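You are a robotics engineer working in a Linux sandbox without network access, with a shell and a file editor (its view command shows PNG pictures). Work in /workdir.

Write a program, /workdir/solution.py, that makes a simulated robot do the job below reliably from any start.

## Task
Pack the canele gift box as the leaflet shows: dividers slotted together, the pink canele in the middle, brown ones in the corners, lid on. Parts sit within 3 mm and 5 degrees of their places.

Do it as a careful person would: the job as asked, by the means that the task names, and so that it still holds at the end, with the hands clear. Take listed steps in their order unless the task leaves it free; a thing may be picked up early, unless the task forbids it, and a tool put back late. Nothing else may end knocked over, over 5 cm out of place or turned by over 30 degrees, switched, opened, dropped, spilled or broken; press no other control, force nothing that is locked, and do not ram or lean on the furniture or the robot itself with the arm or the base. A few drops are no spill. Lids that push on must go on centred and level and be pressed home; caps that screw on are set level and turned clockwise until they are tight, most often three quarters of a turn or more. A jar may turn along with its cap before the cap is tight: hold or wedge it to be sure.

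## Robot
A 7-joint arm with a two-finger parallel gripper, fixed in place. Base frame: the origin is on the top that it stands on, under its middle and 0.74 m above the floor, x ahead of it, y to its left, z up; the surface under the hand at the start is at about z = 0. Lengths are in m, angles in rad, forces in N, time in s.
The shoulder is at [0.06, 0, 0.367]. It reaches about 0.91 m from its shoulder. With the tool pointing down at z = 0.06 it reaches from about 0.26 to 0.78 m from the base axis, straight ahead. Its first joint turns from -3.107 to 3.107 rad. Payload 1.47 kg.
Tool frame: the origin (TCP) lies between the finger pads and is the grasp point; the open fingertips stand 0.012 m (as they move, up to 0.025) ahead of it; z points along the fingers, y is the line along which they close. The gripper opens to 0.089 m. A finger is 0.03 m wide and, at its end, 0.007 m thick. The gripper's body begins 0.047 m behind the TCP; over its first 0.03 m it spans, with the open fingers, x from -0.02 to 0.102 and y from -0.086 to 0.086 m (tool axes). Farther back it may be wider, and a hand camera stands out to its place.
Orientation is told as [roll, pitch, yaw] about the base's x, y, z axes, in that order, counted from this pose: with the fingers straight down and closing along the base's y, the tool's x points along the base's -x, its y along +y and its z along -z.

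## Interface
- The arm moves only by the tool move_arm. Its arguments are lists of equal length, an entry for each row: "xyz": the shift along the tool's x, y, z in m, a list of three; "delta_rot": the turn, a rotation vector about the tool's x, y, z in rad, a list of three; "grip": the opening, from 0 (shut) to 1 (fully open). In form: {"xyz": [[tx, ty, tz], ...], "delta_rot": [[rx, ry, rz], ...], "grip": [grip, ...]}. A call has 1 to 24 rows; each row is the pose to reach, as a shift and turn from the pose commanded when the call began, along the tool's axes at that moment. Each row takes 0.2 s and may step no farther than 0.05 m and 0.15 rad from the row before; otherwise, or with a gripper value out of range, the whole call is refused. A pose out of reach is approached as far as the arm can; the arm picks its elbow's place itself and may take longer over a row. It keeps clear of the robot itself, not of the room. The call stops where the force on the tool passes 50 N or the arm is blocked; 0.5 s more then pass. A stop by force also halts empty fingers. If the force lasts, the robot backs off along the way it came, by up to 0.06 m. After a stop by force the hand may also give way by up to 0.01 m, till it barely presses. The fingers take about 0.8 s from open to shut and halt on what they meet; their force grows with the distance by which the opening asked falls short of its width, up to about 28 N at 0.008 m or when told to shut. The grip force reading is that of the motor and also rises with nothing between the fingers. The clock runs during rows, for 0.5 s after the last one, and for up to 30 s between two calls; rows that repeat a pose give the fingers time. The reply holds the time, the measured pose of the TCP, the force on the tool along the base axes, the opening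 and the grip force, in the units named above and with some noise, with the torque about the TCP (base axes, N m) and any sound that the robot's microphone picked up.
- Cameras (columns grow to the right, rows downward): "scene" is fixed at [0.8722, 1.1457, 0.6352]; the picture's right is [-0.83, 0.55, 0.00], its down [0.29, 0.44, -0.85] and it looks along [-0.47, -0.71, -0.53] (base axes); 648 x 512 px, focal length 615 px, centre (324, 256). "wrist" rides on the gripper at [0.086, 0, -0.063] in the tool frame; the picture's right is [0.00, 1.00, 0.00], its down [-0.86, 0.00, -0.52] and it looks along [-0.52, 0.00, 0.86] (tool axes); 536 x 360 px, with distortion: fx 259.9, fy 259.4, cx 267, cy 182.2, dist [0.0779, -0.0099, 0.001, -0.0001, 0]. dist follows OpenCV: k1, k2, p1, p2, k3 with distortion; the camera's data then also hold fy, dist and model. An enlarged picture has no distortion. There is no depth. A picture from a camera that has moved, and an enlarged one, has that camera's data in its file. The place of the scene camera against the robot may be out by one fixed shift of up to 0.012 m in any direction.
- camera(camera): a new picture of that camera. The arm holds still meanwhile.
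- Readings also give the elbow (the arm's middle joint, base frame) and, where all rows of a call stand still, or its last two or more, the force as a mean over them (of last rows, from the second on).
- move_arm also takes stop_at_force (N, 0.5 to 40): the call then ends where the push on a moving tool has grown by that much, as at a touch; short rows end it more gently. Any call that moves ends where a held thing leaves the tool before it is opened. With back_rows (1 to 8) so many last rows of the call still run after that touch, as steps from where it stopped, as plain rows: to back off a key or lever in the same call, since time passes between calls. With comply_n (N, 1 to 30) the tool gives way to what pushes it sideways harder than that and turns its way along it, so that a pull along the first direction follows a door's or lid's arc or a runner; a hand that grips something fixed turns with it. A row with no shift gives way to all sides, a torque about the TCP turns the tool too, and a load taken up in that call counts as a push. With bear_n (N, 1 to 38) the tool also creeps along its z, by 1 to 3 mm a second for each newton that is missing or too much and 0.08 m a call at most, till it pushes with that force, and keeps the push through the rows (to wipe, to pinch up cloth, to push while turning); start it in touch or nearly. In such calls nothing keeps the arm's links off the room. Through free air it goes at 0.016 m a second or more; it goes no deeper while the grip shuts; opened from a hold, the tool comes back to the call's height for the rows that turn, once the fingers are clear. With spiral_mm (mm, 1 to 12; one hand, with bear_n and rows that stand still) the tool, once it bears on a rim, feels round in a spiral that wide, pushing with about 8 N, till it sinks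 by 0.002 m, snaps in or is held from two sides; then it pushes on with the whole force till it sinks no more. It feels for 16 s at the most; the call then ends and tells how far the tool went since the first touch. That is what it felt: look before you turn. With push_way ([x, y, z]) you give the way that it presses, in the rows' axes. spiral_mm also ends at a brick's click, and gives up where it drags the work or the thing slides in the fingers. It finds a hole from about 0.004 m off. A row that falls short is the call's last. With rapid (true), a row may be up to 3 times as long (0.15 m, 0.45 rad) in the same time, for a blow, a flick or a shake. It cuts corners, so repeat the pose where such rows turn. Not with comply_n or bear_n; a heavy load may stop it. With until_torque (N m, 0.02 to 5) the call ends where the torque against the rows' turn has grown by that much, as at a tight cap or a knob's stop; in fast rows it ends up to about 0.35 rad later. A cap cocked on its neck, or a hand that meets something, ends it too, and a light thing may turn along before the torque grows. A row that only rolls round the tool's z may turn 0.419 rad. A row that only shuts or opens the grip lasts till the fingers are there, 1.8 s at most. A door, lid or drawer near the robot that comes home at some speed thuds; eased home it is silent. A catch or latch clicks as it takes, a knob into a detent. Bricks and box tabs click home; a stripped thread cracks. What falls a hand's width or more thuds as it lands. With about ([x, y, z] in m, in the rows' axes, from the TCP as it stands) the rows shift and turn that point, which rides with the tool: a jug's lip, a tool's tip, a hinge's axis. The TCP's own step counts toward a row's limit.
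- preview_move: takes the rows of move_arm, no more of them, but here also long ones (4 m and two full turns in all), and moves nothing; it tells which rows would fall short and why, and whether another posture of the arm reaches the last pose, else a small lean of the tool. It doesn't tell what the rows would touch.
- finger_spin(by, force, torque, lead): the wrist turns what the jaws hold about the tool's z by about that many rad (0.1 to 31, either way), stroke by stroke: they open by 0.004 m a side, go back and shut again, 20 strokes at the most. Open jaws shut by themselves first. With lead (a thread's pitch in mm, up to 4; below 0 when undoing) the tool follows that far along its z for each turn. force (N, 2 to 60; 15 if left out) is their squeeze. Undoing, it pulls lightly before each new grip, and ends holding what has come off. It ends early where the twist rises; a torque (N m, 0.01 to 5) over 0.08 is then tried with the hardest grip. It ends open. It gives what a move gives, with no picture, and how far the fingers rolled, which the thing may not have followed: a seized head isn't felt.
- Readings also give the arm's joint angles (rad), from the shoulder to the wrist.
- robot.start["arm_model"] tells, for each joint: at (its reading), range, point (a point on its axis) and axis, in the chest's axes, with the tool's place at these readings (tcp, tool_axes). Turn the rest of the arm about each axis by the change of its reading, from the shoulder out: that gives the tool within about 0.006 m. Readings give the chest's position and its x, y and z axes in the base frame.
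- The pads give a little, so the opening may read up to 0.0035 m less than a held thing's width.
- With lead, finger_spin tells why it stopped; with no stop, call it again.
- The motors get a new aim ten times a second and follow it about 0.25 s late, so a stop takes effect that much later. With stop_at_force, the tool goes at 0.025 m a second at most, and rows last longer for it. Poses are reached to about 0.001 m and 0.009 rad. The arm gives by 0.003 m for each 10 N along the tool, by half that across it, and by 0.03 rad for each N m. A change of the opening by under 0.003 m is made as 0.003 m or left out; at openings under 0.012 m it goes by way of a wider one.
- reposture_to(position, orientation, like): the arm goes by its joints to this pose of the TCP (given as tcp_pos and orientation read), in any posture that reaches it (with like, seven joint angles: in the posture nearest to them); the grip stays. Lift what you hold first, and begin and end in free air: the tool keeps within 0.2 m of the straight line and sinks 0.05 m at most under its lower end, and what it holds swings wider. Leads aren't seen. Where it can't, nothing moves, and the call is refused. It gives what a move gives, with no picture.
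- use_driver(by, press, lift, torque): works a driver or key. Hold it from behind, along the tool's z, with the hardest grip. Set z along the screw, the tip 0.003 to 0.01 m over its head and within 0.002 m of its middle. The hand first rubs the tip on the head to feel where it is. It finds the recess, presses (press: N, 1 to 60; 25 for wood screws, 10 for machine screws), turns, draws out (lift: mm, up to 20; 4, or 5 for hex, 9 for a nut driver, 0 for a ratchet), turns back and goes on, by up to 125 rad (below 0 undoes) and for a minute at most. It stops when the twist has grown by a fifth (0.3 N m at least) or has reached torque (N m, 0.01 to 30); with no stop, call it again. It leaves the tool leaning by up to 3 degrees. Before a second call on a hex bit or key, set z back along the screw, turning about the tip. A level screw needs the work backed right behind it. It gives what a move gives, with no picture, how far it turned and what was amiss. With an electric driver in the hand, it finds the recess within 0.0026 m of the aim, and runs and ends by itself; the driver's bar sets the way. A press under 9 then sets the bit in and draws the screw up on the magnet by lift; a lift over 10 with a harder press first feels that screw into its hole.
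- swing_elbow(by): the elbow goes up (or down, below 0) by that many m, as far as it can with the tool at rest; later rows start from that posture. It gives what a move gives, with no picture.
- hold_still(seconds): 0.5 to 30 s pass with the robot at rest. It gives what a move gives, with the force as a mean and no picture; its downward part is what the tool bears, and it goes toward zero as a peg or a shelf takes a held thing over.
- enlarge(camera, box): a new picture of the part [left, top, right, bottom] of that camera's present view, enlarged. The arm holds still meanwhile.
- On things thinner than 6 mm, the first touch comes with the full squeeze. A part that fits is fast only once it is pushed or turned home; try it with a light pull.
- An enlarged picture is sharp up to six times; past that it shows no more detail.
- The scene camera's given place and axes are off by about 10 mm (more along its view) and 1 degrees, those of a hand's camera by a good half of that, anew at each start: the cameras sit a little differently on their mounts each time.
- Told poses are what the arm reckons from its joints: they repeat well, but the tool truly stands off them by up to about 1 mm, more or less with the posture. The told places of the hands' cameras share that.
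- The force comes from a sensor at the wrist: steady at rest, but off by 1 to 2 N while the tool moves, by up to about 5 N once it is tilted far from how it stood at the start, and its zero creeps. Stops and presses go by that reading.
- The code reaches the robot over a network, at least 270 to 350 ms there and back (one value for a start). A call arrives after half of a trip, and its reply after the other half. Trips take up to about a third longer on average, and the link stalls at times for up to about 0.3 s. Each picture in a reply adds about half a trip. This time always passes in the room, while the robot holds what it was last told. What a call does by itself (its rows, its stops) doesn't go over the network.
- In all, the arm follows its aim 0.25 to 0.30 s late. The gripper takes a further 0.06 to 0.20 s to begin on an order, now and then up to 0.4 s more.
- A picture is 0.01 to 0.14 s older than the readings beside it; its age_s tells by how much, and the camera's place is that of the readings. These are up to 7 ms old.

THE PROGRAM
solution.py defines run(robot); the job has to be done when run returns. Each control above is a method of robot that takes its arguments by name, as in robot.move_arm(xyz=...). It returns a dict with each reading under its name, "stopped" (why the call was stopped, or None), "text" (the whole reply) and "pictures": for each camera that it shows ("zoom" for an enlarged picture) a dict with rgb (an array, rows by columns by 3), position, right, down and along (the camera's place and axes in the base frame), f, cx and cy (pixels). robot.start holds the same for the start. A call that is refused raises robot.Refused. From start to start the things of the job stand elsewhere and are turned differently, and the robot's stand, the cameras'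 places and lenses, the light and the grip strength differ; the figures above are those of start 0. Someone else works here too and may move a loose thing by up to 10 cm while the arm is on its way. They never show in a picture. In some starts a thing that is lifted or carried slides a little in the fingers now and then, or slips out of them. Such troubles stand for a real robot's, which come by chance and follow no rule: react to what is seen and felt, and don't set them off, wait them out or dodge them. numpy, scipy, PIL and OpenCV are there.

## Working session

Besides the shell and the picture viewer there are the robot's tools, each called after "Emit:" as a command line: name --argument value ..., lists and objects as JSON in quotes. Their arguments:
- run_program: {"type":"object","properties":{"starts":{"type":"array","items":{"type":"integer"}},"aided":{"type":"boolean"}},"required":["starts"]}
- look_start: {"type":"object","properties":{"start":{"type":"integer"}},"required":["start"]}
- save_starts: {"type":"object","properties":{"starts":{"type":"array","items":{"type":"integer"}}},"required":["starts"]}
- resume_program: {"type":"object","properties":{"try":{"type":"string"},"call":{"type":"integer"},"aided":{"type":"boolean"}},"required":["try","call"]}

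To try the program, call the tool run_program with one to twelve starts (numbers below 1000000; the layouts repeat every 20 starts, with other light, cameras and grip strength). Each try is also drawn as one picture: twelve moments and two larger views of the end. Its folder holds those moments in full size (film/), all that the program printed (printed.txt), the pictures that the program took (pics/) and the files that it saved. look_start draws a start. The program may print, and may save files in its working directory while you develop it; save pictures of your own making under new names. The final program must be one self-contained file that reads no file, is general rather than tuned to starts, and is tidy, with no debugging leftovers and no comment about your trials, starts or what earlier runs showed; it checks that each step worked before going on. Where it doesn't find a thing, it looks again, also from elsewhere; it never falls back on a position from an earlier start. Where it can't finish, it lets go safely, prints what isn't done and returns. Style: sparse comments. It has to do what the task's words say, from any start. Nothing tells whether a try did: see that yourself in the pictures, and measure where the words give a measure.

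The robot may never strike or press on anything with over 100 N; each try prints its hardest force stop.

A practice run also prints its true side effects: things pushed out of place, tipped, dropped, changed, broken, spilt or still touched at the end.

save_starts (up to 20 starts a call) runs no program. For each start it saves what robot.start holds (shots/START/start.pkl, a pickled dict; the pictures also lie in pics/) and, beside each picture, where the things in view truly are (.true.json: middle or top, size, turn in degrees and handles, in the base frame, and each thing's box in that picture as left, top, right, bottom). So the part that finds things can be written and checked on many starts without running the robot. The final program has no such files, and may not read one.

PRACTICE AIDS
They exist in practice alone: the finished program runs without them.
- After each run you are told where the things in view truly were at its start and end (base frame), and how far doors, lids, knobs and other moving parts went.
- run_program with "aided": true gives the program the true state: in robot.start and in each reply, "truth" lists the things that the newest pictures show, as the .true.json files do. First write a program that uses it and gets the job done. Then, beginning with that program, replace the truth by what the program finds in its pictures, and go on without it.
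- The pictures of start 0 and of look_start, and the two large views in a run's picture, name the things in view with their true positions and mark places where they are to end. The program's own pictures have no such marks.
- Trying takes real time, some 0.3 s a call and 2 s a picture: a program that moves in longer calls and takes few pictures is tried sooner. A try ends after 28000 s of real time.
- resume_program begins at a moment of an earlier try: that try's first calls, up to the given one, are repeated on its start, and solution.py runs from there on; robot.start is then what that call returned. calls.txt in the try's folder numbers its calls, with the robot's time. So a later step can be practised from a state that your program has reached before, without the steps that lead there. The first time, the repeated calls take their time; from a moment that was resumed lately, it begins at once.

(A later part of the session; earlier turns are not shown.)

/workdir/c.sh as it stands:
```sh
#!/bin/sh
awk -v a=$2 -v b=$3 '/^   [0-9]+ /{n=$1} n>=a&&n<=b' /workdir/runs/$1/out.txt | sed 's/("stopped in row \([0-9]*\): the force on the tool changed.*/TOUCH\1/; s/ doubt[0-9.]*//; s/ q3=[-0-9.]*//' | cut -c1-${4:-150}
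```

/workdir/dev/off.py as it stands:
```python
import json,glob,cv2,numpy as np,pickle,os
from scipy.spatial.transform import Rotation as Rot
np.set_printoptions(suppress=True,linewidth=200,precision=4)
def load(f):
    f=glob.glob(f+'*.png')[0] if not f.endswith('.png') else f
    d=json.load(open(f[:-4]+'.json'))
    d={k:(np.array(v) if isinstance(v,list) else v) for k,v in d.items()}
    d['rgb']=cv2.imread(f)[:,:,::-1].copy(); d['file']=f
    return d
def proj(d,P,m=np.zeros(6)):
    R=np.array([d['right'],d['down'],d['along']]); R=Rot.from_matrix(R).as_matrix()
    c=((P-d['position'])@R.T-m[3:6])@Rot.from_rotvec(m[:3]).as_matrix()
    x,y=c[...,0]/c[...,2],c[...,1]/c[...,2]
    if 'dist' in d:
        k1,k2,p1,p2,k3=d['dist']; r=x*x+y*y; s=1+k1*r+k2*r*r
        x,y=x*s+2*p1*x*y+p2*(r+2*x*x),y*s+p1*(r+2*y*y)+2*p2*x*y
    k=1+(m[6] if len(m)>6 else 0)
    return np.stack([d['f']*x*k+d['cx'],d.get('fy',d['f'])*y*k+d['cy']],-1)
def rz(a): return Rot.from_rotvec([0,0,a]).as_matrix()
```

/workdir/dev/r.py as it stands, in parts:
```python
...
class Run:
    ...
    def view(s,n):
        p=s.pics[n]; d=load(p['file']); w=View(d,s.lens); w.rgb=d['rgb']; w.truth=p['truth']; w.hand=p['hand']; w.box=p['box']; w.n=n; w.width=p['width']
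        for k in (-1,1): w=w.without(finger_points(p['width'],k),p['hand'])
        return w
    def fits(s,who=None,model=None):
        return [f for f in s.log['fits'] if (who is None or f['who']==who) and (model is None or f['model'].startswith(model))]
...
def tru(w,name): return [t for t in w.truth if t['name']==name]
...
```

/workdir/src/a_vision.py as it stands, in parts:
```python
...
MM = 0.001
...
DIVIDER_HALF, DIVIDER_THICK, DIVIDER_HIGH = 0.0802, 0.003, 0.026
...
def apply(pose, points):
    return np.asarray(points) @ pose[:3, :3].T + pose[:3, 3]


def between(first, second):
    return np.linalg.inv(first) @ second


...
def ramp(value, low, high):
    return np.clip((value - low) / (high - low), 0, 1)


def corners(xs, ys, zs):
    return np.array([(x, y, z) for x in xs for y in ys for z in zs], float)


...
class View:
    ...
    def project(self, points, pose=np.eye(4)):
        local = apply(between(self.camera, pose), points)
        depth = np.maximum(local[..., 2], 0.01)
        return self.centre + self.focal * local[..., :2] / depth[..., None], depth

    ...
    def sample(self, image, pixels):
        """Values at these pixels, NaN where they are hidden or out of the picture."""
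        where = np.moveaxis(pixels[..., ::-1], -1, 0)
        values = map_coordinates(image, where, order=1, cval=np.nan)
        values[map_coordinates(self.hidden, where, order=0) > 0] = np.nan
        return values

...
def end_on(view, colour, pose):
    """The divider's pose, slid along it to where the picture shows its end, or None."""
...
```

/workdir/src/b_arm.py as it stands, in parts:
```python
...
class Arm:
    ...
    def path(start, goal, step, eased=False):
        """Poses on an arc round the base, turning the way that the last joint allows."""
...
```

View /workdir/runs/025_start41/film.png

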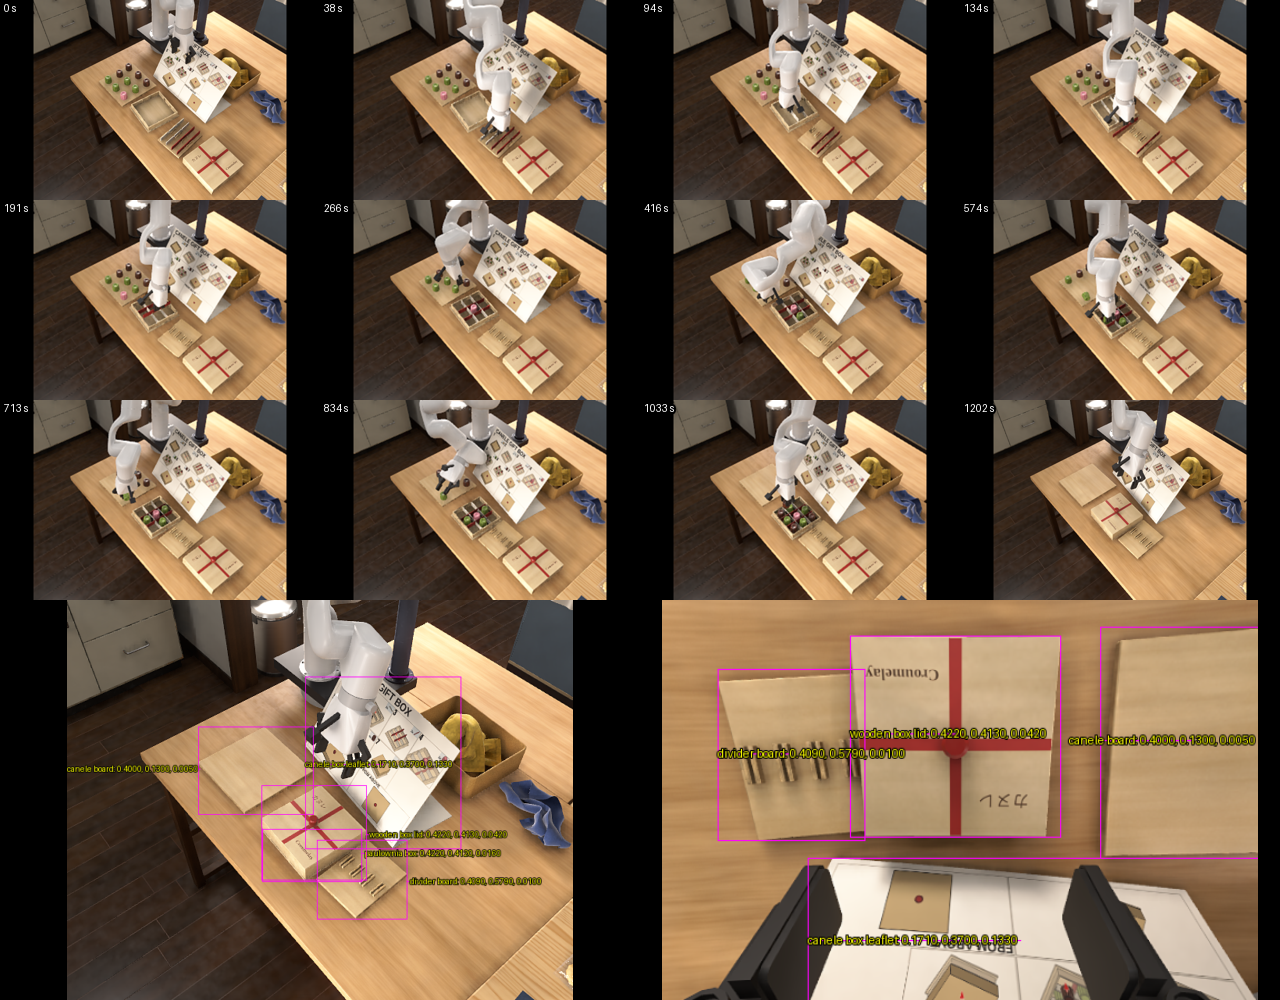

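```bash
cd /workdir && ./c.sh 025_start31 364 420 170 | grep -v "track_box\|canele_in_cell"; echo ------; ./c.sh 025_start31 58 110 170
```

```text
   364 move t650 [343.3 382.3 191.5] F[-0.6, 0.4, -0.2] w88.7/88.8 g0.1  
STEP pack_lid
   366 move t653 [326.5 625.9 224.4] F[-0.4, 0.4, -0.1] w88.7/88.8 g0.2  
   367 repo t656 [327.4 625.4 224.3] F[-0.2, 0.4, 0.0] w88.7/-1.0 g0.0  
     fit#368 fit_lid lid [405.7 771.4 0.0 y2.0 t0.0] d[-1.4  1.3  0. ] m0.77 n83 err [-1.3  1.4 -0.5] tyaw 92.0 ttilt 0
     fit#368 fit_lid lid [405.9 771.5 -0.1 y1.8 t1.0] d[-1.2  1.4 -0.1] m0.73 n79 err [-1.6  1.9 -0.6] tyaw 92.0 ttilt 0
     fit#368 fit_lid lid [461.1 773.4 0.0 y2.3 t0.0] d[-0.   0.3  0. ] m0.23 n23 err [54.1  3.4 -0.5] tyaw 92.0 ttilt 0
     fit#368 fit_lid lid [461.1 774.1 -1.5 y2.7 t1.4] d[-0.   0.9 -1.5] m0.23 n23 err [54.8  4.5 -2. ] tyaw 92.0 ttilt 0
     fit#368 fit_lid lid [405.7 771.3 0.0 y2.0 t0.0] d[5.1 9.9 0. ] m0.78 n84 err [-1.3  1.3 -0.5] tyaw 92.0 ttilt 0
     fit#368 fit_lid lid [405.8 771.5 -0.1 y1.8 t0.9] d[  5.2  10.1 -25.1] m0.73 n79 err [-1.6  1.8 -0.6] tyaw 92.0 ttilt 0
     fit#368 fit_lid lid [407.2 721.1 0.0 y1.7 t0.0] d[6.  4.9 0. ] m0.27 n28 err [  0.2 -48.9  -0.5] tyaw 92.0 ttilt 0
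     fit#368 fit_lid lid [405.8 721.1 4.0 y1.9 t1.9] d[  4.6   5.  -21. ] m0.26 n27 err [ -0.  -48.7   3.5] tyaw 92.0 ttilt 0
   369 move t658 [391.6 742.  125.7] F[-0.3, 0.7, 0.6] w60.0/60.0 g0.0  
     fit#370 fit_lid lid [405.9 771.2 0.0 y1.9 t0.0] d[ 0.1 -0.2  0. ] m0.94 n63 err [-1.1  1.2 -0.5] tyaw 92.0 ttilt 0
     fit#370 fit_lid lid [405.7 771.0 0.5 y1.8 t0.2] d[-0.  -0.4  0.5] m0.94 n63 err [-1.3  1.1 -0. ] tyaw 92.0 ttilt 0
   371 move t660 [401.7 761.9 106.5] F[-0.3, 0.6, 0.1] w44.7/45.0 g0.1  
   372 move t662 [401.5 761.6  76.3] F[-0.2, 0.9, 0.0] w44.7/45.0 g0.1 touch5 
   373 move t664 [401.4 761.9  76.1] F[-0.3, 0.7, 0.2] w24.0/0.0 g27.9  
   374 move t666 [401.  761.8 141.8] F[0.3, 1.1, -0.1] w0.0/0.0 g22.1  ('stopped in row 5: the held thing left the tool; the commanded pose is now the measured one', ['st
TROUBLE pack_lid the move was stopped: stopped in row 5: the held thing left the tool; the commanded pose is now the measured one call 374
   375 move t667 [401.  761.7 141.6] F[-0.4, 0.7, 0.0] w12.0/12.0 g0.1  
STEP pack_lid
   376 move t670 [342.8 381.7 239.9] F[-0.8, 0.5, -0.1] w88.7/88.8 g0.1  
   377 repo t673 [344.3 381.4 241.9] F[-0.4, 0.6, -0.6] w88.7/-1.0 g0.0  
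   379 move t677 [327.  626.5 223.4] F[-0.7, 0.4, 0.1] w88.7/88.8 g0.1  
   380 repo t678 [326.7 625.5 224.5] F[-0.3, 0.3, 0.0] w88.7/-1.0 g0.1  
     fit#381 fit_lid lid [409.6 772.0 0.0 y87.7 t0.0] d[-1.2  0.5  0. ] m0.70 n76 err [-1.4  1.  -0.5] tyaw 88.0 ttilt 0
     fit#381 fit_lid lid [409.5 772.0 0.3 y87.6 t0.9] d[-1.2  0.6  0.3] m0.73 n79 err [-1.7  1.5 -0.2] tyaw 88.0 ttilt 0
     fit#381 fit_lid lid [464.1 769.8 0.0 y87.7 t0.0] d[-0.4 -0.   0. ] m0.19 n19 err [53.1 -1.2 -0.5] tyaw 88.0 ttilt 0
     fit#381 fit_lid lid [464.1 769.6 0.7 y87.8 t1.2] d[-0.6 -0.   0.7] m0.22 n22 err [53.2 -0.7  0.1] tyaw 88.0 ttilt 0
     fit#381 fit_lid lid [409.5 772.0 0.0 y87.7 t0.0] d[ 8.1 -5.   0. ] m0.70 n76 err [-1.5  1.  -0.5] tyaw 88.0 ttilt 0
     fit#381 fit_lid lid [409.4 772.0 0.4 y87.6 t0.9] d[  8.   -4.9 -24.6] m0.72 n78 err [-1.7  1.5 -0.1] tyaw 88.0 ttilt 0
     fit#381 fit_lid lid [407.4 721.0 0.0 y87.9 t0.0] d[ 5.1 -6.   0. ] m0.26 n27 err [ -3.6 -50.   -0.5] tyaw 88.0 ttilt 0
     fit#381 fit_lid lid [407.8 720.9 -0.1 y87.7 t1.0] d[  5.1  -6.4 -25.1] m0.27 n28 err [ -3.9 -50.1  -0.6] tyaw 88.0 ttilt 0
STEP check_caneles
   382 move t682 [344.  381.7 190.7] F[-0.6, 0.5, -0.3] w88.7/88.8 g0.0  
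   383 repo t684 [344.3 382.  192.1] F[-0.8, 0.5, -0.1] w88.7/-1.0 g0.1  
   385 move t688 [327.1 625.7 224.9] F[-0.4, 0.0, 0.0] w88.7/88.8 g0.1  
   386 repo t690 [327.6 625.7 224.6] F[-0.3, 0.3, 0.1] w88.7/-1.0 g0.1  
     fit#387 fit_lid lid [409.7 771.9 0.0 y87.7 t0.0] d[-1.3  0.4  0. ] m0.65 n70 err [-1.3  0.9 -0.5] tyaw 88.0 ttilt 0
     fit#387 fit_lid lid [409.6 771.9 0.4 y87.5 t0.9] d[-1.3  0.5  0.4] m0.73 n79 err [-1.7  1.4 -0.1] tyaw 88.0 ttilt 0
     fit#387 fit_lid lid [464.1 769.6 0.0 y87.7 t0.0] d[-0.6 -0.   0. ] m0.19 n19 err [53.1 -1.4 -0.5] tyaw 88.0 ttilt 0
     fit#387 fit_lid lid [464.1 769.5 0.6 y87.8 t1.2] d[-0.7 -0.   0.6] m0.22 n22 err [53.3 -0.8  0.1] tyaw 88.0 ttilt 0
     fit#387 fit_lid lid [409.6 771.9 0.0 y87.7 t0.0] d[ 8.  -5.1  0. ] m0.65 n70 err [-1.4  0.9 -0.5] tyaw 88.0 ttilt 0
     fit#387 fit_lid lid [409.5 771.9 0.5 y87.5 t0.9] d[  8.   -5.  -24.5] m0.73 n79 err [-1.7  1.4 -0. ] tyaw 88.0 ttilt 0
     fit#387 fit_lid lid [407.4 720.4 0.0 y87.9 t0.0] d[ 4.5 -6.1  0. ] m0.26 n27 err [ -3.6 -50.6  -0.5] tyaw 88.0 ttilt 0
     fit#387 fit_lid lid [407.5 720.4 0.6 y87.7 t0.5] d[  4.5  -6.1 -24.4] m0.27 n28 err [ -3.9 -50.6   0.1] tyaw 88.0 ttilt 0
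   388 move t692 [395.5 741.6 124.7] F[-0.7, 0.7, -0.3] w60.0/60.0 g0.1  
     fit#389 fit_lid lid [403.0 770.4 0.0 y86.6 t0.0] d[-1.7  6.6  0. ] m0.27 n17 err [-93.    6.4  -0.5] tyaw 87.0 ttilt 0
     fit#389 fit_lid lid [407.0 774.3 -7.7 y86.3 t4.1] d[ 2.3  2.7 -7.7] m0.26 n17 err [-89.5   7.8  -8.3] tyaw 87.0 ttilt 0
TROUBLE pack_lid the lid is no longer there call 389
   390 move t694 [395.4 741.7 125. ] F[-0.5, 0.9, -0.1] w72.0/72.0 g0.1  
STEP pack_lid
   391 move t698 [343.4 380.9 240.8] F[-0.3, 0.1, -0.9] w88.7/88.8 g0.1  
   392 repo t700 [344.1 381.8 241. ] F[-0.7, 0.4, -0.3] w88.7/-1.0 g0.2  
   394 move t704 [327.4 626.3 225.2] F[-0.6, 0.5, -0.2] w88.7/88.8 g0.1  
   395 repo t705 [327.4 625.5 224.3] F[-0.3, 0.2, -0.3] w88.7/-1.0 g0.2  
     fit#396 fit_lid lid [494.2 765.4 0.0 y86.8 t0.0] d[1.2 0.  0. ] m0.53 n50 err [-1.8  1.4 -0.5] tyaw 87.0 ttilt 0
     fit#396 fit_lid lid [494.0 765.5 -2.3 y86.8 t2.6] d[ 1.3  0.3 -2.3] m0.58 n56 err [-0.5  2.  -2.9] tyaw 87.0 ttilt 0
     fit#396 fit_lid lid [491.8 722.3 0.0 y86.8 t0.0] d[ 3.1 -0.5  0. ] m0.20 n22 err [ -4.2 -41.7  -0.5] tyaw 87.0 ttilt 0
     fit#396 fit_lid lid [490.8 721.7 3.1 y86.5 t1.3] d[2.5 0.4 3.1] m0.22 n25 err [ -4.5 -41.9   2.6] tyaw 87.0 ttilt 0
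     fit#396 fit_lid lid [477.2 766.3 0.0 y86.8 t0.0] d[8.  2.4 0. ] m0.25 n25 err [-18.8   2.3  -0.5] tyaw 87.0 ttilt 0
     fit#396 fit_lid lid [493.9 765.4 -2.1 y86.8 t2.6] d[  8.  -14.4 -27.1] m0.58 n56 err [-0.6  2.  -2.7] tyaw 87.0 ttilt 0
     fit#396 fit_lid lid [478.0 710.4 0.0 y82.0 t0.0] d[ 0.4 -1.8  0. ] m0.04 n5 err [-18.  -53.6  -0.5] tyaw 87.0 ttilt 0
     fit#396 fit_lid lid [489.0 711.8 3.5 y85.9 t6.1] d[  3.  -12.6 -21.5] m0.21 n23 err [ -4.1 -49.7   2.8] tyaw 87.0 ttilt 0
   397 move t707 [313.8 664.6 209.5] F[-0.3, 0.7, -0.2] w88.7/88.8 g0.1  
     fit#398 fit_lid lid [494.2 764.9 0.0 y86.7 t0.0] d[-1.4 -0.4  0. ] m0.52 n58 err [-1.8  0.9 -0.5] tyaw 87.0 ttilt 0
     fit#398 fit_lid lid [494.5 765.6 -1.4 y86.9 t1.1] d[-0.7 -0.6 -1.4] m0.55 n62 err [-1.3  1.  -1.9] tyaw 87.0 ttilt 0
     fit#398 fit_lid lid [479.4 765.8 0.0 y86.8 t0.0] d[ 8.4 -0.   0. ] m0.27 n30 err [-16.6   1.8  -0.5] tyaw 87.0 ttilt 0
     fit#398 fit_lid lid [493.7 764.3 1.5 y86.7 t0.9] d[  7.7 -14.4 -23.5] m0.52 n58 err [-2.   0.8  1. ] tyaw 87.0 ttilt 0
   399 move t710 [350.6 544.7 248. ] F[-0.4, 0.3, 0.0] w88.7/88.8 g0.2  
   401 move t712 [442.2 530.8 235.9] F[-0.3, 0.3, 0.0] w88.7/88.8 g0.2  
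     fit#402 fit_lid lid [494.6 765.0 0.0 y86.6 t0.0] d[ 2.  -2.3  0. ] m0.76 n50 err [-1.4  1.  -0.5] tyaw 87.0 ttilt 0
     fit#402 fit_lid lid [494.1 764.2 -1.1 y86.9 t2.0] d[ 1.2 -1.9 -1.1] m0.79 n53 err [-1.6  1.5 -1.6] tyaw 87.0 ttilt 0
     fit#402 fit_lid lid [443.1 767.9 0.0 y86.5 t0.0] d[-1.1 -2.   0. ] m0.18 n16 err [-52.9   3.9  -0.5] tyaw 87.0 ttilt 0
     fit#402 fit_lid lid [440.9 764.4 -4.6 y86.5 t8.3] d[-4.8  0.  -4.6] m0.21 n19 err [-54.9   5.5  -5.5] tyaw 87.0 ttilt 0
     fit#402 fit_lid lid [493.4 744.9 0.0 y86.8 t0.0] d[-0.  -4.2  0. ] m0.29 n23 err [ -2.6 -19.1  -0.5] tyaw 87.0 ttilt 0
     fit#402 fit_lid lid [494.0 764.1 -1.1 y87.0 t2.3] d[ 19.2  -3.8 -26.1] m0.79 n53 err [-1.6  1.4 -1.7] tyaw 87.0 ttilt 0
STEP check_caneles
   403 move t715 [344.2 382.3 191.3] F[-0.5, 0.1, -0.5] w88.7/88.8 g0.1  
   404 repo t718 [343.9 381.5 191. ] F[-0.6, 0.5, -0.3] w88.7/-1.0 g0.1  
   406 move t721 [327.1 626.1 225.8] F[-0.6, 0.3, 0.3] w88.7/88.8 g0.0  
   407 repo t723 [326.6 625.5 223.9] F[-0.6, 0.2, -0.3] w88.7/-1.0 g0.0  
     fit#408 fit_lid lid [494.1 765.4 0.0 y86.8 t0.0] d[1.2 0.1 0. ] m0.51 n48 err [-1.9  1.4 -0.5] tyaw 87.0 ttilt 0
     fit#408 fit_lid lid [493.9 765.5 -2.8 y86.8 t2.7] d[ 1.3  0.3 -2.8] m0.59 n57 err [-0.5  2.  -3.3] tyaw 87.0 ttilt 0
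     fit#408 fit_lid lid [491.7 722.0 0.0 y86.8 t0.0] d[ 2.8 -0.4  0. ] m0.20 n22 err [ -4.3 -42.   -0.5] tyaw 87.0 ttilt 0
     fit#408 fit_lid lid [490.7 721.3 2.8 y86.5 t1.4] d[2.1 0.5 2.8] m0.23 n26 err [ -4.5 -42.2   2.3] tyaw 87.0 ttilt 0
     fit#408 fit_lid lid [482.1 755.2 0.0 y87.0 t0.0] d[0. 0. 0.] m0.00 n0 err [-13.9  -8.8  -0.5] tyaw 87.0 ttilt 0
     fit#408 fit_lid lid [493.9 765.4 -2.6 y86.8 t2.7] d[ 10.9 -11.2 -27.6] m0.60 n58 err [-0.5  2.  -3.2] tyaw 87.0 ttilt 0
     fit#408 fit_lid lid [475.9 716.0 0.0 y86.2 t0.0] d[2.6 3.4 0. ] m0.05 n6 err [-20.1 -48.   -0.5] tyaw 87.0 ttilt 0
     fit#408 fit_lid lid [489.2 712.3 3.1 y86.1 t5.5] d[ -0.4 -10.  -21.9] m0.21 n23 err [ -4.2 -49.5   2.4] tyaw 87.0 ttilt 0
   409 move t725 [314.6 664.7 209.6] F[0.1, 0.6, -0.1] w88.7/88.8 g0.0  
     fit#410 fit_lid lid [494.6 764.7 0.0 y86.7 t0.0] d[ 1.2 -0.8  0. ] m0.53 n59 err [-1.4  0.7 -0.5] tyaw 87.0 ttilt 0
     fit#410 fit_lid lid [494.4 764.3 1.1 y86.7 t0.5] d[ 0.8 -0.6  1.1] m0.46 n52 err [-1.6  0.6  0.6] tyaw 87.0 ttilt 0
     fit#410 fit_lid lid [479.3 765.5 0.0 y86.7 t0.0] d[ 8. -0.  0.] m0.27 n30 err [-16.7   1.5  -0.5] tyaw 87.0 ttilt 0
     fit#410 fit_lid lid [494.1 763.9 1.9 y86.7 t1.0] d[  7.2 -15.  -23.1] m0.50 n56 err [-1.8  0.5  1.4] tyaw 87.0 ttilt 0
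   411 move t728 [351.1 544.9 248.8] F[-0.3, -0.1, 0.0] w88.7/88.8 g0.1  
   413 move t731 [441.7 530.8 235.9] F[-0.4, 0.3, 0.0] w88.7/88.8 g0.1  
     fit#414 fit_lid lid [494.7 765.1 0.0 y86.7 t0.0] d[ 2.  -2.5  0. ] m0.82 n55 err [-1.3  1.1 -0.5] tyaw 87.0 ttilt 0
     fit#414 fit_lid lid [494.3 764.3 -0.7 y87.0 t2.1] d[ 1.2 -2.1 -0.7] m0.78 n52 err [-1.4  1.6 -1.3] tyaw 87.0 ttilt 0
     fit#414 fit_lid lid [440.6 768.1 0.0 y86.8 t0.0] d[-1.2  0.5  0. ] m0.19 n17 err [-55.4   4.1  -0.5] tyaw 87.0 ttilt 0
     fit#414 fit_lid lid [438.9 764.1 -3.9 y86.7 t8.8] d[-5.3  1.9 -3.9] m0.22 n20 err [-56.8   5.5  -4.8] tyaw 87.0 ttilt 0
     fit#414 fit_lid lid [493.7 748.0 0.0 y86.7 t0.0] d[-0.  -4.6  0. ] m0.30 n23 err [ -2.3 -16.   -0.5] tyaw 87.0 ttilt 0
     fit#414 fit_lid lid [494.2 764.2 -0.7 y87.0 t2.2] d[ 16.2  -4.3 -25.7] m0.76 n51 err [-1.4  1.5 -1.3] tyaw 87.0 ttilt 0
     fit#414 fit_lid lid [441.2 753.1 0.0 y86.7 t0.0] d[ 1.8 -0.   0. ] m0.02 n2 err [-54.8 -10.9  -0.5] tyaw 87.0 ttilt 0
     fit#414 fit_lid lid [440.7 759.6 0.5 y87.7 t12.9] d[  8.3   0.8 -24.5] m0.20 n18 err [-53.7   3.3  -0.9] tyaw 87.0 ttilt 0
   415 move t735 [483.3 740.7 132.7] F[-0.4, 0.4, -0.3] w60.0/60.0 g0.0  (None, ['out of reach, approached as far as the arm can: row 6 (row 6: the arm is stretched; shor
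TROUBLE pack_lid the arm does not get there call 415
   416 move t737 [483.2 740.4 131.5] F[-0.4, 0.4, -0.1] w72.0/72.0 g0.1  
STEP pack_lid
   417 move t740 [344.9 381.2 240.2] F[-0.5, 0.3, -0.2] w88.7/88.8 g0.0  
   418 repo t743 [343.9 382.3 241. ] F[-0.6, 0.4, -0.4] w88.7/-1.0 g0.1  
   420 move t746 [328.4 625.6 225.6] F[0.1, 0.4, -0.3] w88.7/88.8 g0.1  
------
   59 move t109 [393.2 633.8  72.9] F[-0.7, 0.8, 1.3] w18.5/18.0 g0.0  
   60 move t111 [392.1 632.2  48.4] F[-0.5, 0.1, 0.2] w18.5/18.0 g0.1 touch5 
   61 move t113 [392.  632.3  48.3] F[-0.5, 0.1, 0.1] w2.7/0.0 g25.0  
   62 move t114 [391.7 632.2  89.6] F[-0.4, 0.2, -0.1] w2.7/0.0 g25.0  
   63 move t118 [418.6 360.4 107.5] F[-0.5, 0.0, -0.1] w2.7/0.0 g25.3  
     fit#64 track_box box [401.9 386.3 0.0 y5.1 t0.0] d[ 0.2 -0.3  0. ] m1.00 n45 err [-0.1  0.3  0. ] tyaw 95.0 ttilt 0
     fit#65 divider_in_hand div-red [423.5 360.9 69.2 y5.2 t0.1] d[0.  0.1 0. ] m0.95 n20 err [-0.5 -0.1  0.2] tyaw -175.0 ttilt 0
     end_on 0.2
   66 move t120 [399.8 358.4  79.3] F[-0.2, 0.5, -0.5] w2.7/0.0 g24.5  
   67 move t125 [399.2 358.8  60. ] F[-0.4, 0.0, -0.1] w2.7/0.0 g24.9 touch3 
   68 move t128 [399.5 359.1  44.6] F[-0.4, 0.3, 0.1] w2.7/0.0 g24.8 touch5 TOUCH10
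   69 move t129 [399.  358.4  44.2] F[-0.4, 0.2, 0.1] w12.7/13.0 g0.1  
   70 move t131 [398.6 358.1  99.5] F[-0.9, 0.2, 0.4] w12.7/13.0 g0.1  
   71 move t132 [342.3 380.7 191.1] F[-1.0, 0.4, -0.2] w88.7/88.8 g0.0  
   72 repo t134 [343.4 381.1 191.5] F[-0.6, -0.1, -0.1] w88.7/-1.0 g0.2  
     fit#73 track_box box [402.0 386.4 0.0 y5.0 t0.0] d[0.1 0.1 0. ] m1.00 n52 err [-1.   0.4  0. ] tyaw 95.0 ttilt 0
     fit#73 divider_sits div-red [404.3 358.8 6.0 y5.1 t0.0] d[-0.2 -0.7  0. ] m0.63 n33 err [-0.7 -0.2  0. ] tyaw -175.0 ttilt 0
TROUBLE pack_divider the divider is not in its slots call 73
   74 move t135 [343.4 380.9 191.2] F[-0.7, 0.2, -0.2] w88.7/88.8 g0.0  
STEP pack_divider red
   75 move t136 [343.2 380.8 191.1] F[-0.7, 0.3, -0.2] w88.7/88.8 g0.1  
     fit#76 track_box box [402.0 386.5 0.0 y5.0 t0.0] d[0.  0.1 0. ] m1.00 n52 err [-1.   0.5  0. ] tyaw 95.0 ttilt 0
     fit#76 divider_sits div-red [404.3 359.0 6.0 y5.1 t0.0] d[-0.1 -0.6  0. ] m0.69 n36 err [-0.7 -0.   0. ] tyaw -175.0 ttilt 0
   77 move t138 [342.2 381.7 191.1] F[-0.6, 0.4, -0.2] w88.7/88.8 g0.1  
     fit#78 track_box box [401.9 386.4 0.0 y4.9 t0.0] d[-0.2 -0.1  0. ] m1.00 n52 err [-1.1  0.4  0. ] tyaw 95.0 ttilt 0
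     fit#78 divider_sits div-red [404.1 358.8 6.0 y5.1 t0.0] d[-0.2 -0.7  0. ] m0.71 n37 err [-0.9 -0.2  0. ] tyaw -175.0 ttilt 0
   79 move t140 [404.1 359.5  81. ] F[-0.1, 0.2, 0.0] w0.0/0.0 g22.9  
   80 move t144 [404.5 360.2  56.1] F[-1.4, -0.7, 4.0] w0.0/0.0 g22.2 touch8 
STEP pack_divider red
   81 move t145 [403.8 359.7  99.5] F[-0.1, 0.1, -0.2] w0.0/0.0 g22.8  
   82 move t148 [356.9 556.8 243.8] F[-0.5, 0.2, 0.1] w88.7/88.8 g0.1  
   83 repo t149 [356.1 557.5 243.6] F[-0.6, 0.8, 0.0] w88.7/-1.0 g0.1  
   85 move t154 [405.1 597.3  99.3] F[-0.1, 0.3, 0.0] w17.5/18.0 g0.0  
     fit#86 fetch_divider div-red [393.7 597.9 10.0 y-6.4 t0.0] d[ 0.  -0.8  0. ] m0.79 n41 err [-0.3 -0.1  0. ] tyaw 173.0 ttilt 0
     end_on -0.8
   87 move t155 [393.2 597.5  67.2] F[0.2, -0.3, -0.7] w17.5/18.0 g0.0  
   88 move t157 [394.2 597.8  47.6] F[-0.1, 0.1, -0.1] w17.5/18.0 g0.1 touch5 
   89 move t159 [394.2 597.8  47.6] F[-0.2, -0.1, -0.1] w2.7/0.0 g24.9  
   90 move t160 [394.1 597.8  90.7] F[0.1, 0.4, -0.2] w0.0/0.0 g15.0  
   91 move t161 [393.4 597.4  90.3] F[-0.2, 0.2, -0.1] w0.0/0.0 g22.7  ('stopped in row 1: the held thing left the tool; the commanded pose is now the measured one', ['st
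TROUBLE pack_divider the move was stopped: stopped in row 1: the held thing left the tool; the commanded pose is now the measured one call 91
   92 move t162 [393.5 597.4  90.2] F[-0.1, 0.2, -0.2] w12.0/12.0 g0.0  
   93 move t163 [393.9 597.8 120.5] F[-0.3, 0.4, 0.4] w12.0/12.0 g0.0  
STEP pack_divider red
   94 move t165 [342.3 381.2 191.8] F[-0.4, 0.5, -0.1] w88.7/88.8 g0.1  
   95 repo t167 [342.6 380.8 191.3] F[-0.7, 0.4, 0.0] w88.7/-1.0 g0.1  
     fit#96 track_box box [402.0 386.7 0.0 y5.0 t0.0] d[0.1 0.2 0. ] m1.00 n52 err [-1.   0.7  0. ] tyaw 95.0 ttilt 0
     fit#96 divider_sits div-red [399.6 413.5 6.0 y5.0 t0.0] d[-0.  0.  0.] m0.00 n0 err [23.6 30.5  0. ] tyaw -85.0 ttilt 0
   97 move t170 [359.5 538.2 249. ] F[-0.6, 0.0, -0.1] w88.7/88.8 g0.0  
   98 repo t172 [359.6 538.  248.6] F[-0.4, -0.1, 0.2] w88.7/-1.0 g0.0  
   100 move t176 [405.2 596.8  99.6] F[-0.2, 0.2, 0.3] w18.0/18.0 g0.1  
     fit#101 fetch_divider div-red [397.4 597.7 10.0 y-6.7 t0.0] d[ 0.  -0.3  0. ] m0.87 n45 err [ 3.4 -0.3  0. ] tyaw 173.0 ttilt 1
     end_on -4.6
   102 move t177 [392.5 597.1  65.8] F[-0.2, -0.3, -0.4] w18.0/18.0 g0.1  
   103 move t179 [393.9 598.6  47.7] F[-0.1, 0.0, 0.1] w18.0/18.0 g0.0 touch5 
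   104 move t180 [393.8 598.6  47.7] F[-0.1, 0.0, 0.0] w2.7/0.0 g24.8  
   105 move t182 [392.9 598.4  90.7] F[0.0, 0.2, -0.1] w2.7/0.0 g24.6  
   106 move t185 [420.4 415.1 103.8] F[-0.2, 0.0, -0.1] w2.7/0.0 g24.5  
     fit#107 track_box box [402.2 386.3 0.0 y5.0 t0.0] d[ 0.2 -0.4  0. ] m1.00 n48 err [-0.8  0.3  0. ] tyaw 95.0 ttilt 0
     fit#108 divider_in_hand div-red [419.5 415.1 66.1 y5.1 t0.3] d[ 0.  -0.1  0. ] m0.85 n17 err [-0.5  0.1  0.1] tyaw -175.0 ttilt 0
     end_on 0.2
   109 move t187 [401.  413.   79.7] F[-0.2, 0.2, 0.1] w2.7/0.0 g25.2  
   110 move t191 [400.6 413.1  67.2] F[0.0, 0.1, 0.0] w2.7/0.0 g24.9 touch3 TOUCH12
```

```bash
cd /workdir && for d in runs/0{18,19,20,25}_start*; do grep -B3 "^   [0-9]* .*left the tool" $d/out.txt | grep -E "^   [0-9]+ " | sed "s/ q3=.*stopped in row \([0-9]*\).*/ ROW\1/; s/ q3=.*//; s/ F\[[^]]*\]//" | awk -v d=$(basename $d) '{a[NR]=$0} /ROW/{print d; print a[NR-2]; print a[NR-1]; print $0}'; done | cut -c1-100
```

```text
020_start31
   60 move t114 [392.6 598.2  46.7] w18.5/18.0 g0.0
   61 move t116 [392.6 598.2  46.6] w2.7/0.0 g24.9
   62 move t118 [392.3 598.3  89.4] w0.0/0.0 g20.6 ROW4
020_start31
   299 move t473 [325.  130.   60.7] w32.0/29.7 g4.4
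   300 move t475 [324.5 130.1 110.2] w32.0/29.7 g4.3
   301 move t478 [406.5 301.1 110.7] w29.5/29.7 g0.0 ROW12
020_start34
   345 move t567 [311.  754.   77.3] w44.7/45.0 g0.1
   346 move t569 [311.1 754.2  77.3] w24.0/0.0 g25.0
   347 move t571 [310.4 754.2 145.7] w0.0/0.0 g19.8 ROW5
020_start35
   100 move t178 [475.5 204.5  60.8] w31.2/29.1 g5.4
   101 move t180 [474.7 204.  109.4] w31.2/29.1 g5.4
   102 move t183 [404.9 386.2 111.7] w28.9/29.1 g0.0 ROW11
020_start37
   131 move t221 [423.1 382.9 111.6] w32.0/29.7 g4.5
   133 move t223 [403.4 380.  101.5] w32.0/29.7 g4.8
   134 move t224 [402.5 381.2  89.9] w30.0/29.7 g0.1 ROW5
025_start31
   89 move t159 [394.2 597.8  47.6] w2.7/0.0 g24.9
   90 move t160 [394.1 597.8  90.7] w0.0/0.0 g15.0
   91 move t161 [393.4 597.4  90.3] w0.0/0.0 g22.7 ROW1
025_start31
   372 move t662 [401.5 761.6  76.3] w44.7/45.0 g0.1
   373 move t664 [401.4 761.9  76.1] w24.0/0.0 g27.9
   374 move t666 [401.  761.8 141.8] w0.0/0.0 g22.1 ROW5
025_start36
   24 move t47 [410.9 563.9  46.5] w18.4/18.0 g0.0
   25 move t49 [411.3 563.7  46.6] w2.9/0.0 g24.7
   26 move t51 [410.4 563.3  89.4] w0.0/0.0 g20.5 ROW4
025_start36
   56 move t104 [410.8 563.2  46.2] w17.6/18.0 g0.0
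   57 move t105 [410.6 563.1  45.7] w2.9/0.0 g24.9
   58 move t107 [411.  563.   89.9] w0.0/0.0 g22.5 ROW4
025_start36
   69 move t125 [410.5 563.7  47. ] w17.9/18.0 g0.2
   70 move t127 [409.8 563.3  47.5] w2.9/0.0 g24.3
   71 move t129 [409.8 563.3  90.1] w0.0/0.0 g23.2 ROW4
025_start41
   64 move t118 [409.8 590.5  47.1] w2.7/0.0 g25.1
   65 move t120 [409.  590.2  89.5] w2.7/0.0 g24.8
   66 move t123 [431.9 417.2  98.9] w0.0/0.0 g19.8 ROW10
025_start41
   184 move t317 [399.8 129.2  60.7] w31.2/29.7 g7.2
   185 move t319 [399.3 129.1 110.2] w31.2/29.7 g7.3
   186 move t322 [460.1 366.8 111. ] w28.1/29.7 g0.0 ROW15
025_start41
   265 move t466 [476.5 253.1  41. ] w31.6/29.7 g5.3
   266 move t468 [476.1 251.7 110.8] w31.6/29.7 g4.6
   267 move t471 [465.5 230.2 114.7] w29.1/29.7 g0.1 ROW8
025_start44
   330 move t581 [375.9   5.   60.2] w42.9/43.0 g0.2
   331 move t582 [375.8   5.   60.4] w32.4/29.7 g5.8
   332 move t584 [375.6   5.2 106.9] w29.6/29.7 g0.0 ROW5
025_start44
   350 move t610 [375.4   4.6  60.1] w43.3/43.0 g0.0
   351 move t611 [375.8   4.6  60.3] w32.4/29.7 g4.0
   352 move t613 [375.2   4.8 110.2] w30.0/29.7 g0.0 ROW5
025_start47
   60 move t118 [367.7 593.7  46.7] w18.0/18.0 g0.0
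   61 move t120 [367.8 593.7  46.8] w2.8/0.0 g25.2
   62 move t122 [367.5 593.7  89.7] w0.0/0.0 g22.3 ROW4
025_start47
   190 move t360 [424.  130.3  60.8] w32.0/29.7 g6.3
   191 move t361 [423.1 130.2 109.7] w32.0/29.7 g5.4
   192 move t364 [419.9 246.4 110.4] w29.2/29.7 g0.1 ROW8
025_start47
   236 move t442 [423.7  55.6  60.4] w42.8/43.0 g0.1
   237 move t443 [423.6  55.6  60.5] w32.0/29.7 g5.2
   238 move t446 [423.9  55.8 110.4] w28.8/29.7 g0.0 ROW5
```

```bash
cd /workdir && ./c.sh 025_start41 60 100 170; ./c.sh 025_start44 128 175 200 | grep -E "canele_in_cell|STEP|LOCATED|track_box"
```

```text
   60 move t112 [421.6 592.1  99.2] F[0.5, 0.6, 0.1] w18.4/18.0 g0.1  
     fit#61 fetch_divider div-red [408.1 590.2 10.0 y5.6 t0.0] d[0.  0.3 0. ] m0.73 n38 err [ 1.1 -0.8  0. ] tyaw -174.0 ttilt 0
     end_on -1.4
   62 move t114 [409.2 590.2  67.5] F[0.4, 0.7, -0.3] w18.4/18.0 g0.1  
   63 move t116 [409.7 590.3  46.6] F[0.5, 0.3, 0.0] w18.4/18.0 g0.1 touch5 
   64 move t118 [409.8 590.5  47.1] F[0.2, 0.3, 0.3] w2.7/0.0 g25.1  
   65 move t120 [409.  590.2  89.5] F[0.2, 0.7, -0.2] w2.7/0.0 g24.8  
   66 move t123 [431.9 417.2  98.9] F[0.6, 0.5, -0.2] w0.0/0.0 g19.8  ('stopped in row 10: the held thing left the tool; the commanded pose is now the measured one', ['st
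TROUBLE pack_divider the move was stopped: stopped in row 10: the held thing left the tool; the commanded pose is now the measured one call 66
   67 move t124 [431.9 417.2  98.9] F[0.4, 0.4, -0.3] w12.0/12.0 g0.0  
   68 move t125 [431.6 417.3 119.9] F[0.2, 0.5, -0.1] w12.0/12.0 g0.1  
STEP pack_divider red
   69 move t127 [346.  377.6 191.2] F[0.9, -0.6, 0.2] w88.8/88.8 g0.0  
     fit#70 track_box box [404.8 371.5 0.0 y-6.1 t0.0] d[-0.1 -0.2  0. ] m1.00 n52 err [-0.2 -0.5  0. ] tyaw 84.0 ttilt 0
     fit#70 divider_sits div-red [402.0 344.6 6.0 y-6.1 t0.0] d[0. 0. 0.] m0.00 n0 err [ 24.  -30.4   0. ] tyaw -96.0 ttilt 0
   71 move t130 [371.9 530.9 248.7] F[0.4, -0.6, -0.4] w88.8/88.8 g0.1  
   73 move t134 [444.4 493.3  99. ] F[0.3, 0.6, -0.2] w18.0/18.0 g0.1  
     fit#74 fetch_divider div-red [433.7 486.6 10.0 y1.0 t0.0] d[0. 0. 0.] m0.73 n38 err [ 7.7 -0.4 10. ] tyaw -179.0 ttilt 0
     end_on -5.8
   75 move t136 [443.4 486.2  98.7] F[0.1, 0.6, -0.1] w18.0/18.0 g0.0  
     fit#76 fetch_divider div-red [432.4 486.3 10.0 y0.7 t0.0] d[ 0.  -0.2  0. ] m0.79 n41 err [ 6.4 -0.7 10. ] tyaw -179.0 ttilt 0
     end_on -4.4
   77 move t137 [430.5 485.9  66.8] F[0.4, 0.3, -0.4] w18.0/18.0 g0.1  
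   78 move t139 [431.4 486.7  47.4] F[0.3, 0.7, -0.2] w18.0/18.0 g0.1 touch5 
   79 move t140 [431.8 486.4  47.6] F[0.3, 0.5, 0.1] w2.7/0.0 g25.2  
   80 move t142 [431.9 486.3  89.6] F[-0.1, 0.4, -0.2] w2.7/0.0 g24.7  
   81 move t145 [425.1 341.7 103.5] F[0.4, 0.7, -0.5] w2.7/0.0 g25.1  
     fit#82 track_box box [404.6 371.2 0.0 y-6.0 t0.0] d[-0.2 -0.2  0. ] m1.00 n47 err [-0.4 -0.8  0. ] tyaw 84.0 ttilt 0
     fit#83 divider_in_hand div-red [421.3 342.2 65.9 y-6.3 t0.4] d[0.  0.3 0. ] m0.80 n16 err [ 1.3 -0.7  9.9] tyaw 174.0 ttilt 1
     end_on -0.6
   84 move t147 [405.5 344.1  79.2] F[0.5, 0.5, 0.1] w2.7/0.0 g25.2  
   85 move t151 [406.1 343.4  59.1] F[0.4, 0.4, -0.1] w2.7/0.0 g24.7 touch3 
   86 move t153 [406.5 344.   53.1] F[0.4, 0.7, 0.8] w2.7/0.0 g24.7 touch5 TOUCH6
   87 move t154 [405.8 343.5  53.2] F[0.3, 0.4, -0.1] w12.8/13.0 g0.0  
   88 move t155 [405.7 343.1  99.7] F[0.3, 1.2, -0.5] w12.8/13.0 g0.0  
   89 move t157 [346.7 377.8 191.7] F[0.6, -0.7, 0.2] w88.8/88.8 g0.1  
     fit#90 track_box box [403.9 371.5 0.0 y-5.9 t0.0] d[-0.8  0.1  0. ] m1.00 n52 err [-0.1 -0.5  0. ] tyaw 84.0 ttilt 0
     fit#90 divider_sits div-red [401.4 344.0 6.0 y-5.8 t0.0] d[ 0.3 -0.6  0. ] m0.90 n47 err [ 0.4 -1.   0. ] tyaw 174.0 ttilt 0
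   91 move t159 [401.3 344.7  81.3] F[0.6, 0.4, -0.3] w0.0/0.0 g23.3  
   92 move t163 [401.4 345.2  55.7] F[-1.3, 0.2, 5.3] w0.0/0.0 g21.8 touch8 
STEP pack_divider red
   93 move t164 [400.6 344.   99.6] F[0.3, 0.3, -0.3] w0.0/0.0 g22.8  
   94 move t166 [393.  489.8 254.9] F[0.6, -0.3, 0.2] w88.8/88.8 g0.1  
   96 move t169 [417.6 624.8 101.8] F[0.6, 0.1, -0.4] w18.4/18.0 g0.1  
     fit#97 fetch_divider div-red [405.5 623.3 10.0 y5.6 t0.0] d[0.  0.6 0. ] m0.87 n45 err [ 1.5 -0.7  0. ] tyaw -174.0 ttilt 0
     end_on -1.8
   98 move t171 [404.4 623.2  67.8] F[0.2, 0.4, -0.4] w18.4/18.0 g0.0  
   99 move t173 [404.9 624.2  49.7] F[0.8, 0.3, 0.3] w18.4/18.0 g0.1 touch5 
   100 move t175 [404.3 623.7  49. ] F[0.7, 0.8, 1.3] w2.7/0.0 g24.5  
     fit#135 track_box box [485.0 334.9 0.0 y-7.6 t0.0] d[0.4 0.  0. ] m1.00 n52 err [ 1.  -0.1  0. ] tyaw 82.0 ttilt 0
     fit#133 canele_in_cell can-pink [485.5 334.2 6.0 y-7.6 t0.0] d[ 0.6 -0.6  0. ] m0.96 n23 err [ 1.5  0.2 -0.5] tyaw -134.0 ttilt 0
     fit#133 canele_in_cell can-pink [485.4 333.9 6.0 y0.0 t0.0] d[ 2.4 -1.   0. ] m1.00 n24 err [ 1.4 -0.1 -0.5] tyaw -134.0 ttilt 0
STEP pack_canele
   LOCATED [450.5 155.1 10.0 y0.0 t0.0] m0.89 ('err', array([ 0.5,  0.1, -0.5]), 'true', [0.45, 0.155, 0.029], 'tilt', 0)
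     fit#148 track_box box [484.2 334.9 0.0 y-7.6 t0.0] d[-0.8 -0.   0. ] m1.00 n46 err [ 0.2 -0.1  0. ] tyaw 82.0 ttilt 0
     fit#159 track_box box [485.1 334.8 0.0 y-7.6 t0.0] d[0.9 0.  0. ] m1.00 n52 err [ 1.1 -0.2  0. ] tyaw 82.0 ttilt 0
     fit#157 canele_in_cell can-green [492.3 388.2 6.0 y-7.6 t0.0] d[ 0.1 -0.5  0. ] m0.92 n22 err [ 1.3 -0.8 -0.5] tyaw 175.0 ttilt 0
     fit#157 canele_in_cell can-green [492.4 388.7 6.0 y0.0 t0.0] d[2.2 2.  0. ] m0.92 n22 err [ 1.4 -0.3 -0.5] tyaw 175.0 ttilt 0
STEP pack_canele
   LOCATED [450.4 80.0 10.0 y0.0 t0.0] m0.84 ('err', array([ 0.4,  0. , -0.5]), 'true', [0.45, 0.08, 0.029], 'tilt', 0)
     fit#173 track_box box [484.3 334.7 0.0 y-7.6 t0.0] d[-0.7 -0.2  0. ] m1.00 n43 err [ 0.3 -0.3  0. ] tyaw 82.0 ttilt 0
```

```bash
cd /workdir && cat > dev/f2.py <<'E'
from r import *
import sys
def new(view,colour,pose,img,frac,side=0.0045):
    beyond = between(pose, view.camera)[0, 3] > DIVIDER_HALF
    z=0.0015 if beyond else DIVIDER_HIGH-0.0015
    s=np.arange(-0.02,0.02,0.2*MM)
    l,c,r=view.sample(img, view.project(corners(DIVIDER_HALF+s,[-side,0,side],[z]),pose)[0]).reshape(-1,3).T
    p=c-(l+r)/2
    drop=np.nan_to_num(-gaussian_filter1d(p,3,order=1,mode='nearest',truncate=2.5))*7.5
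    k=np.flatnonzero(drop>frac*drop.max())[-1]
    a=max(k-8,0); k=a+drop[a:k+1].argmax()
    rest=drop.copy(); rest[:k+8]=0
    return s[k]*1000, drop[k]/drop.max(), rest.max()/drop.max()
rows=[]
for d in sorted(glob.glob('/workdir/runs/02[05]_start*')):
    R=Run(os.path.basename(d))
    for f in R.fits(None,'div'):
        if f['who'] not in ('divider_in_hand','fetch_divider'): continue
        n=f['n'][0]; w=R.view(n); colour=f['model'][4:]; pose=f['pose']
        T=tru(w,'box divider')
        if not T: continue
        mid=apply(pose,(0,0,.013)); t=min(T,key=lambda t:np.linalg.norm(t['centre']-mid))
        true=(np.array(t['centre'])-mid)@pose[:3,0]*1000
        o=end_on(w,colour,pose); o=np.nan if o is None else between(pose,o)[0,3]*1000
        b=w.chroma[...,1]-w.lens.tint[1]
        V={'map':new(w,colour,pose,w.maps[colour],0.25),'hue':new(w,colour,pose,b/0.25 if colour=='white' else w.maps['ruddy'],0.35),
           'grey':new(w,colour,pose,ramp(b,0.03,0.25) if colour=='white' else w.maps['ruddy'],0.35)}
        rows.append((os.path.basename(d),n,f['who'][:5],colour,true,o,V))
for who in ('fetch','divid'):
  for colour in ('white','red'):
    S=[r for r in rows if r[2]==who and r[3]==colour]
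    e=np.array([r[5]-r[4] for r in S]); print(who,colour,len(S),'old good med %.2f'%np.median(e[abs(e)<2]))
    for nm in S[0][6]:
        e=np.array([r[6][nm][0]-r[4] for r in S]); q=np.array([r[6][nm][1:] for r in S])
        print('  ',nm,'med %.2f'%np.nanmedian(e),'sd %.2f'%(1.48*np.nanmedian(abs(e-np.nanmedian(e)))),'>2:',(abs(e)>2.2).sum(),'weakest',np.sort(q[:,0])[:3].round(2),'beyond',np.sort(q[:,1])[-3:].round(2))
E
cd dev && time python f2.py
```

```text
fetch white 70 old good med 0.11
   map med 0.11 sd 0.68 >2: 0 weakest [1. 1. 1.] beyond [0.1  0.11 0.13]
   hue med 0.11 sd 0.59 >2: 0 weakest [1. 1. 1.] beyond [0.17 0.23 0.29]
   grey med -0.03 sd 0.69 >2: 0 weakest [1. 1. 1.] beyond [0.08 0.09 0.12]
fetch red 54 old good med -0.42
   map med -0.41 sd 0.65 >2: 0 weakest [0.44 1.   1.  ] beyond [0.04 0.06 0.3 ]
   hue med 0.01 sd 0.63 >2: 2 weakest [1. 1. 1.] beyond [0.05 0.05 0.05]
   grey med 0.01 sd 0.63 >2: 2 weakest [1. 1. 1.] beyond [0.05 0.05 0.05]
divid white 60 old good med 0.48
   map med 0.60 sd 0.68 >2: 0 weakest [0.35 0.36 0.38] beyond [0.06 0.07 0.07]
   hue med 0.78 sd 0.73 >2: 2 weakest [0.39 0.39 0.4 ] beyond [0.27 0.27 0.29]
   grey med 0.63 sd 0.69 >2: 0 weakest [0.36 0.37 0.4 ] beyond [0.06 0.07 0.07]
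divid red 56 old good med -0.19
   map med -0.19 sd 0.47 >2: 0 weakest [1. 1. 1.] beyond [0.03 0.03 0.05]
   hue med 0.01 sd 0.48 >2: 0 weakest [1. 1. 1.] beyond [0.03 0.03 0.04]
   grey med 0.01 sd 0.48 >2: 0 weakest [1. 1. 1.] beyond [0.03 0.03 0.04]
real	0m4.529s
user	0m4.353s
sys	0m0.217s
```

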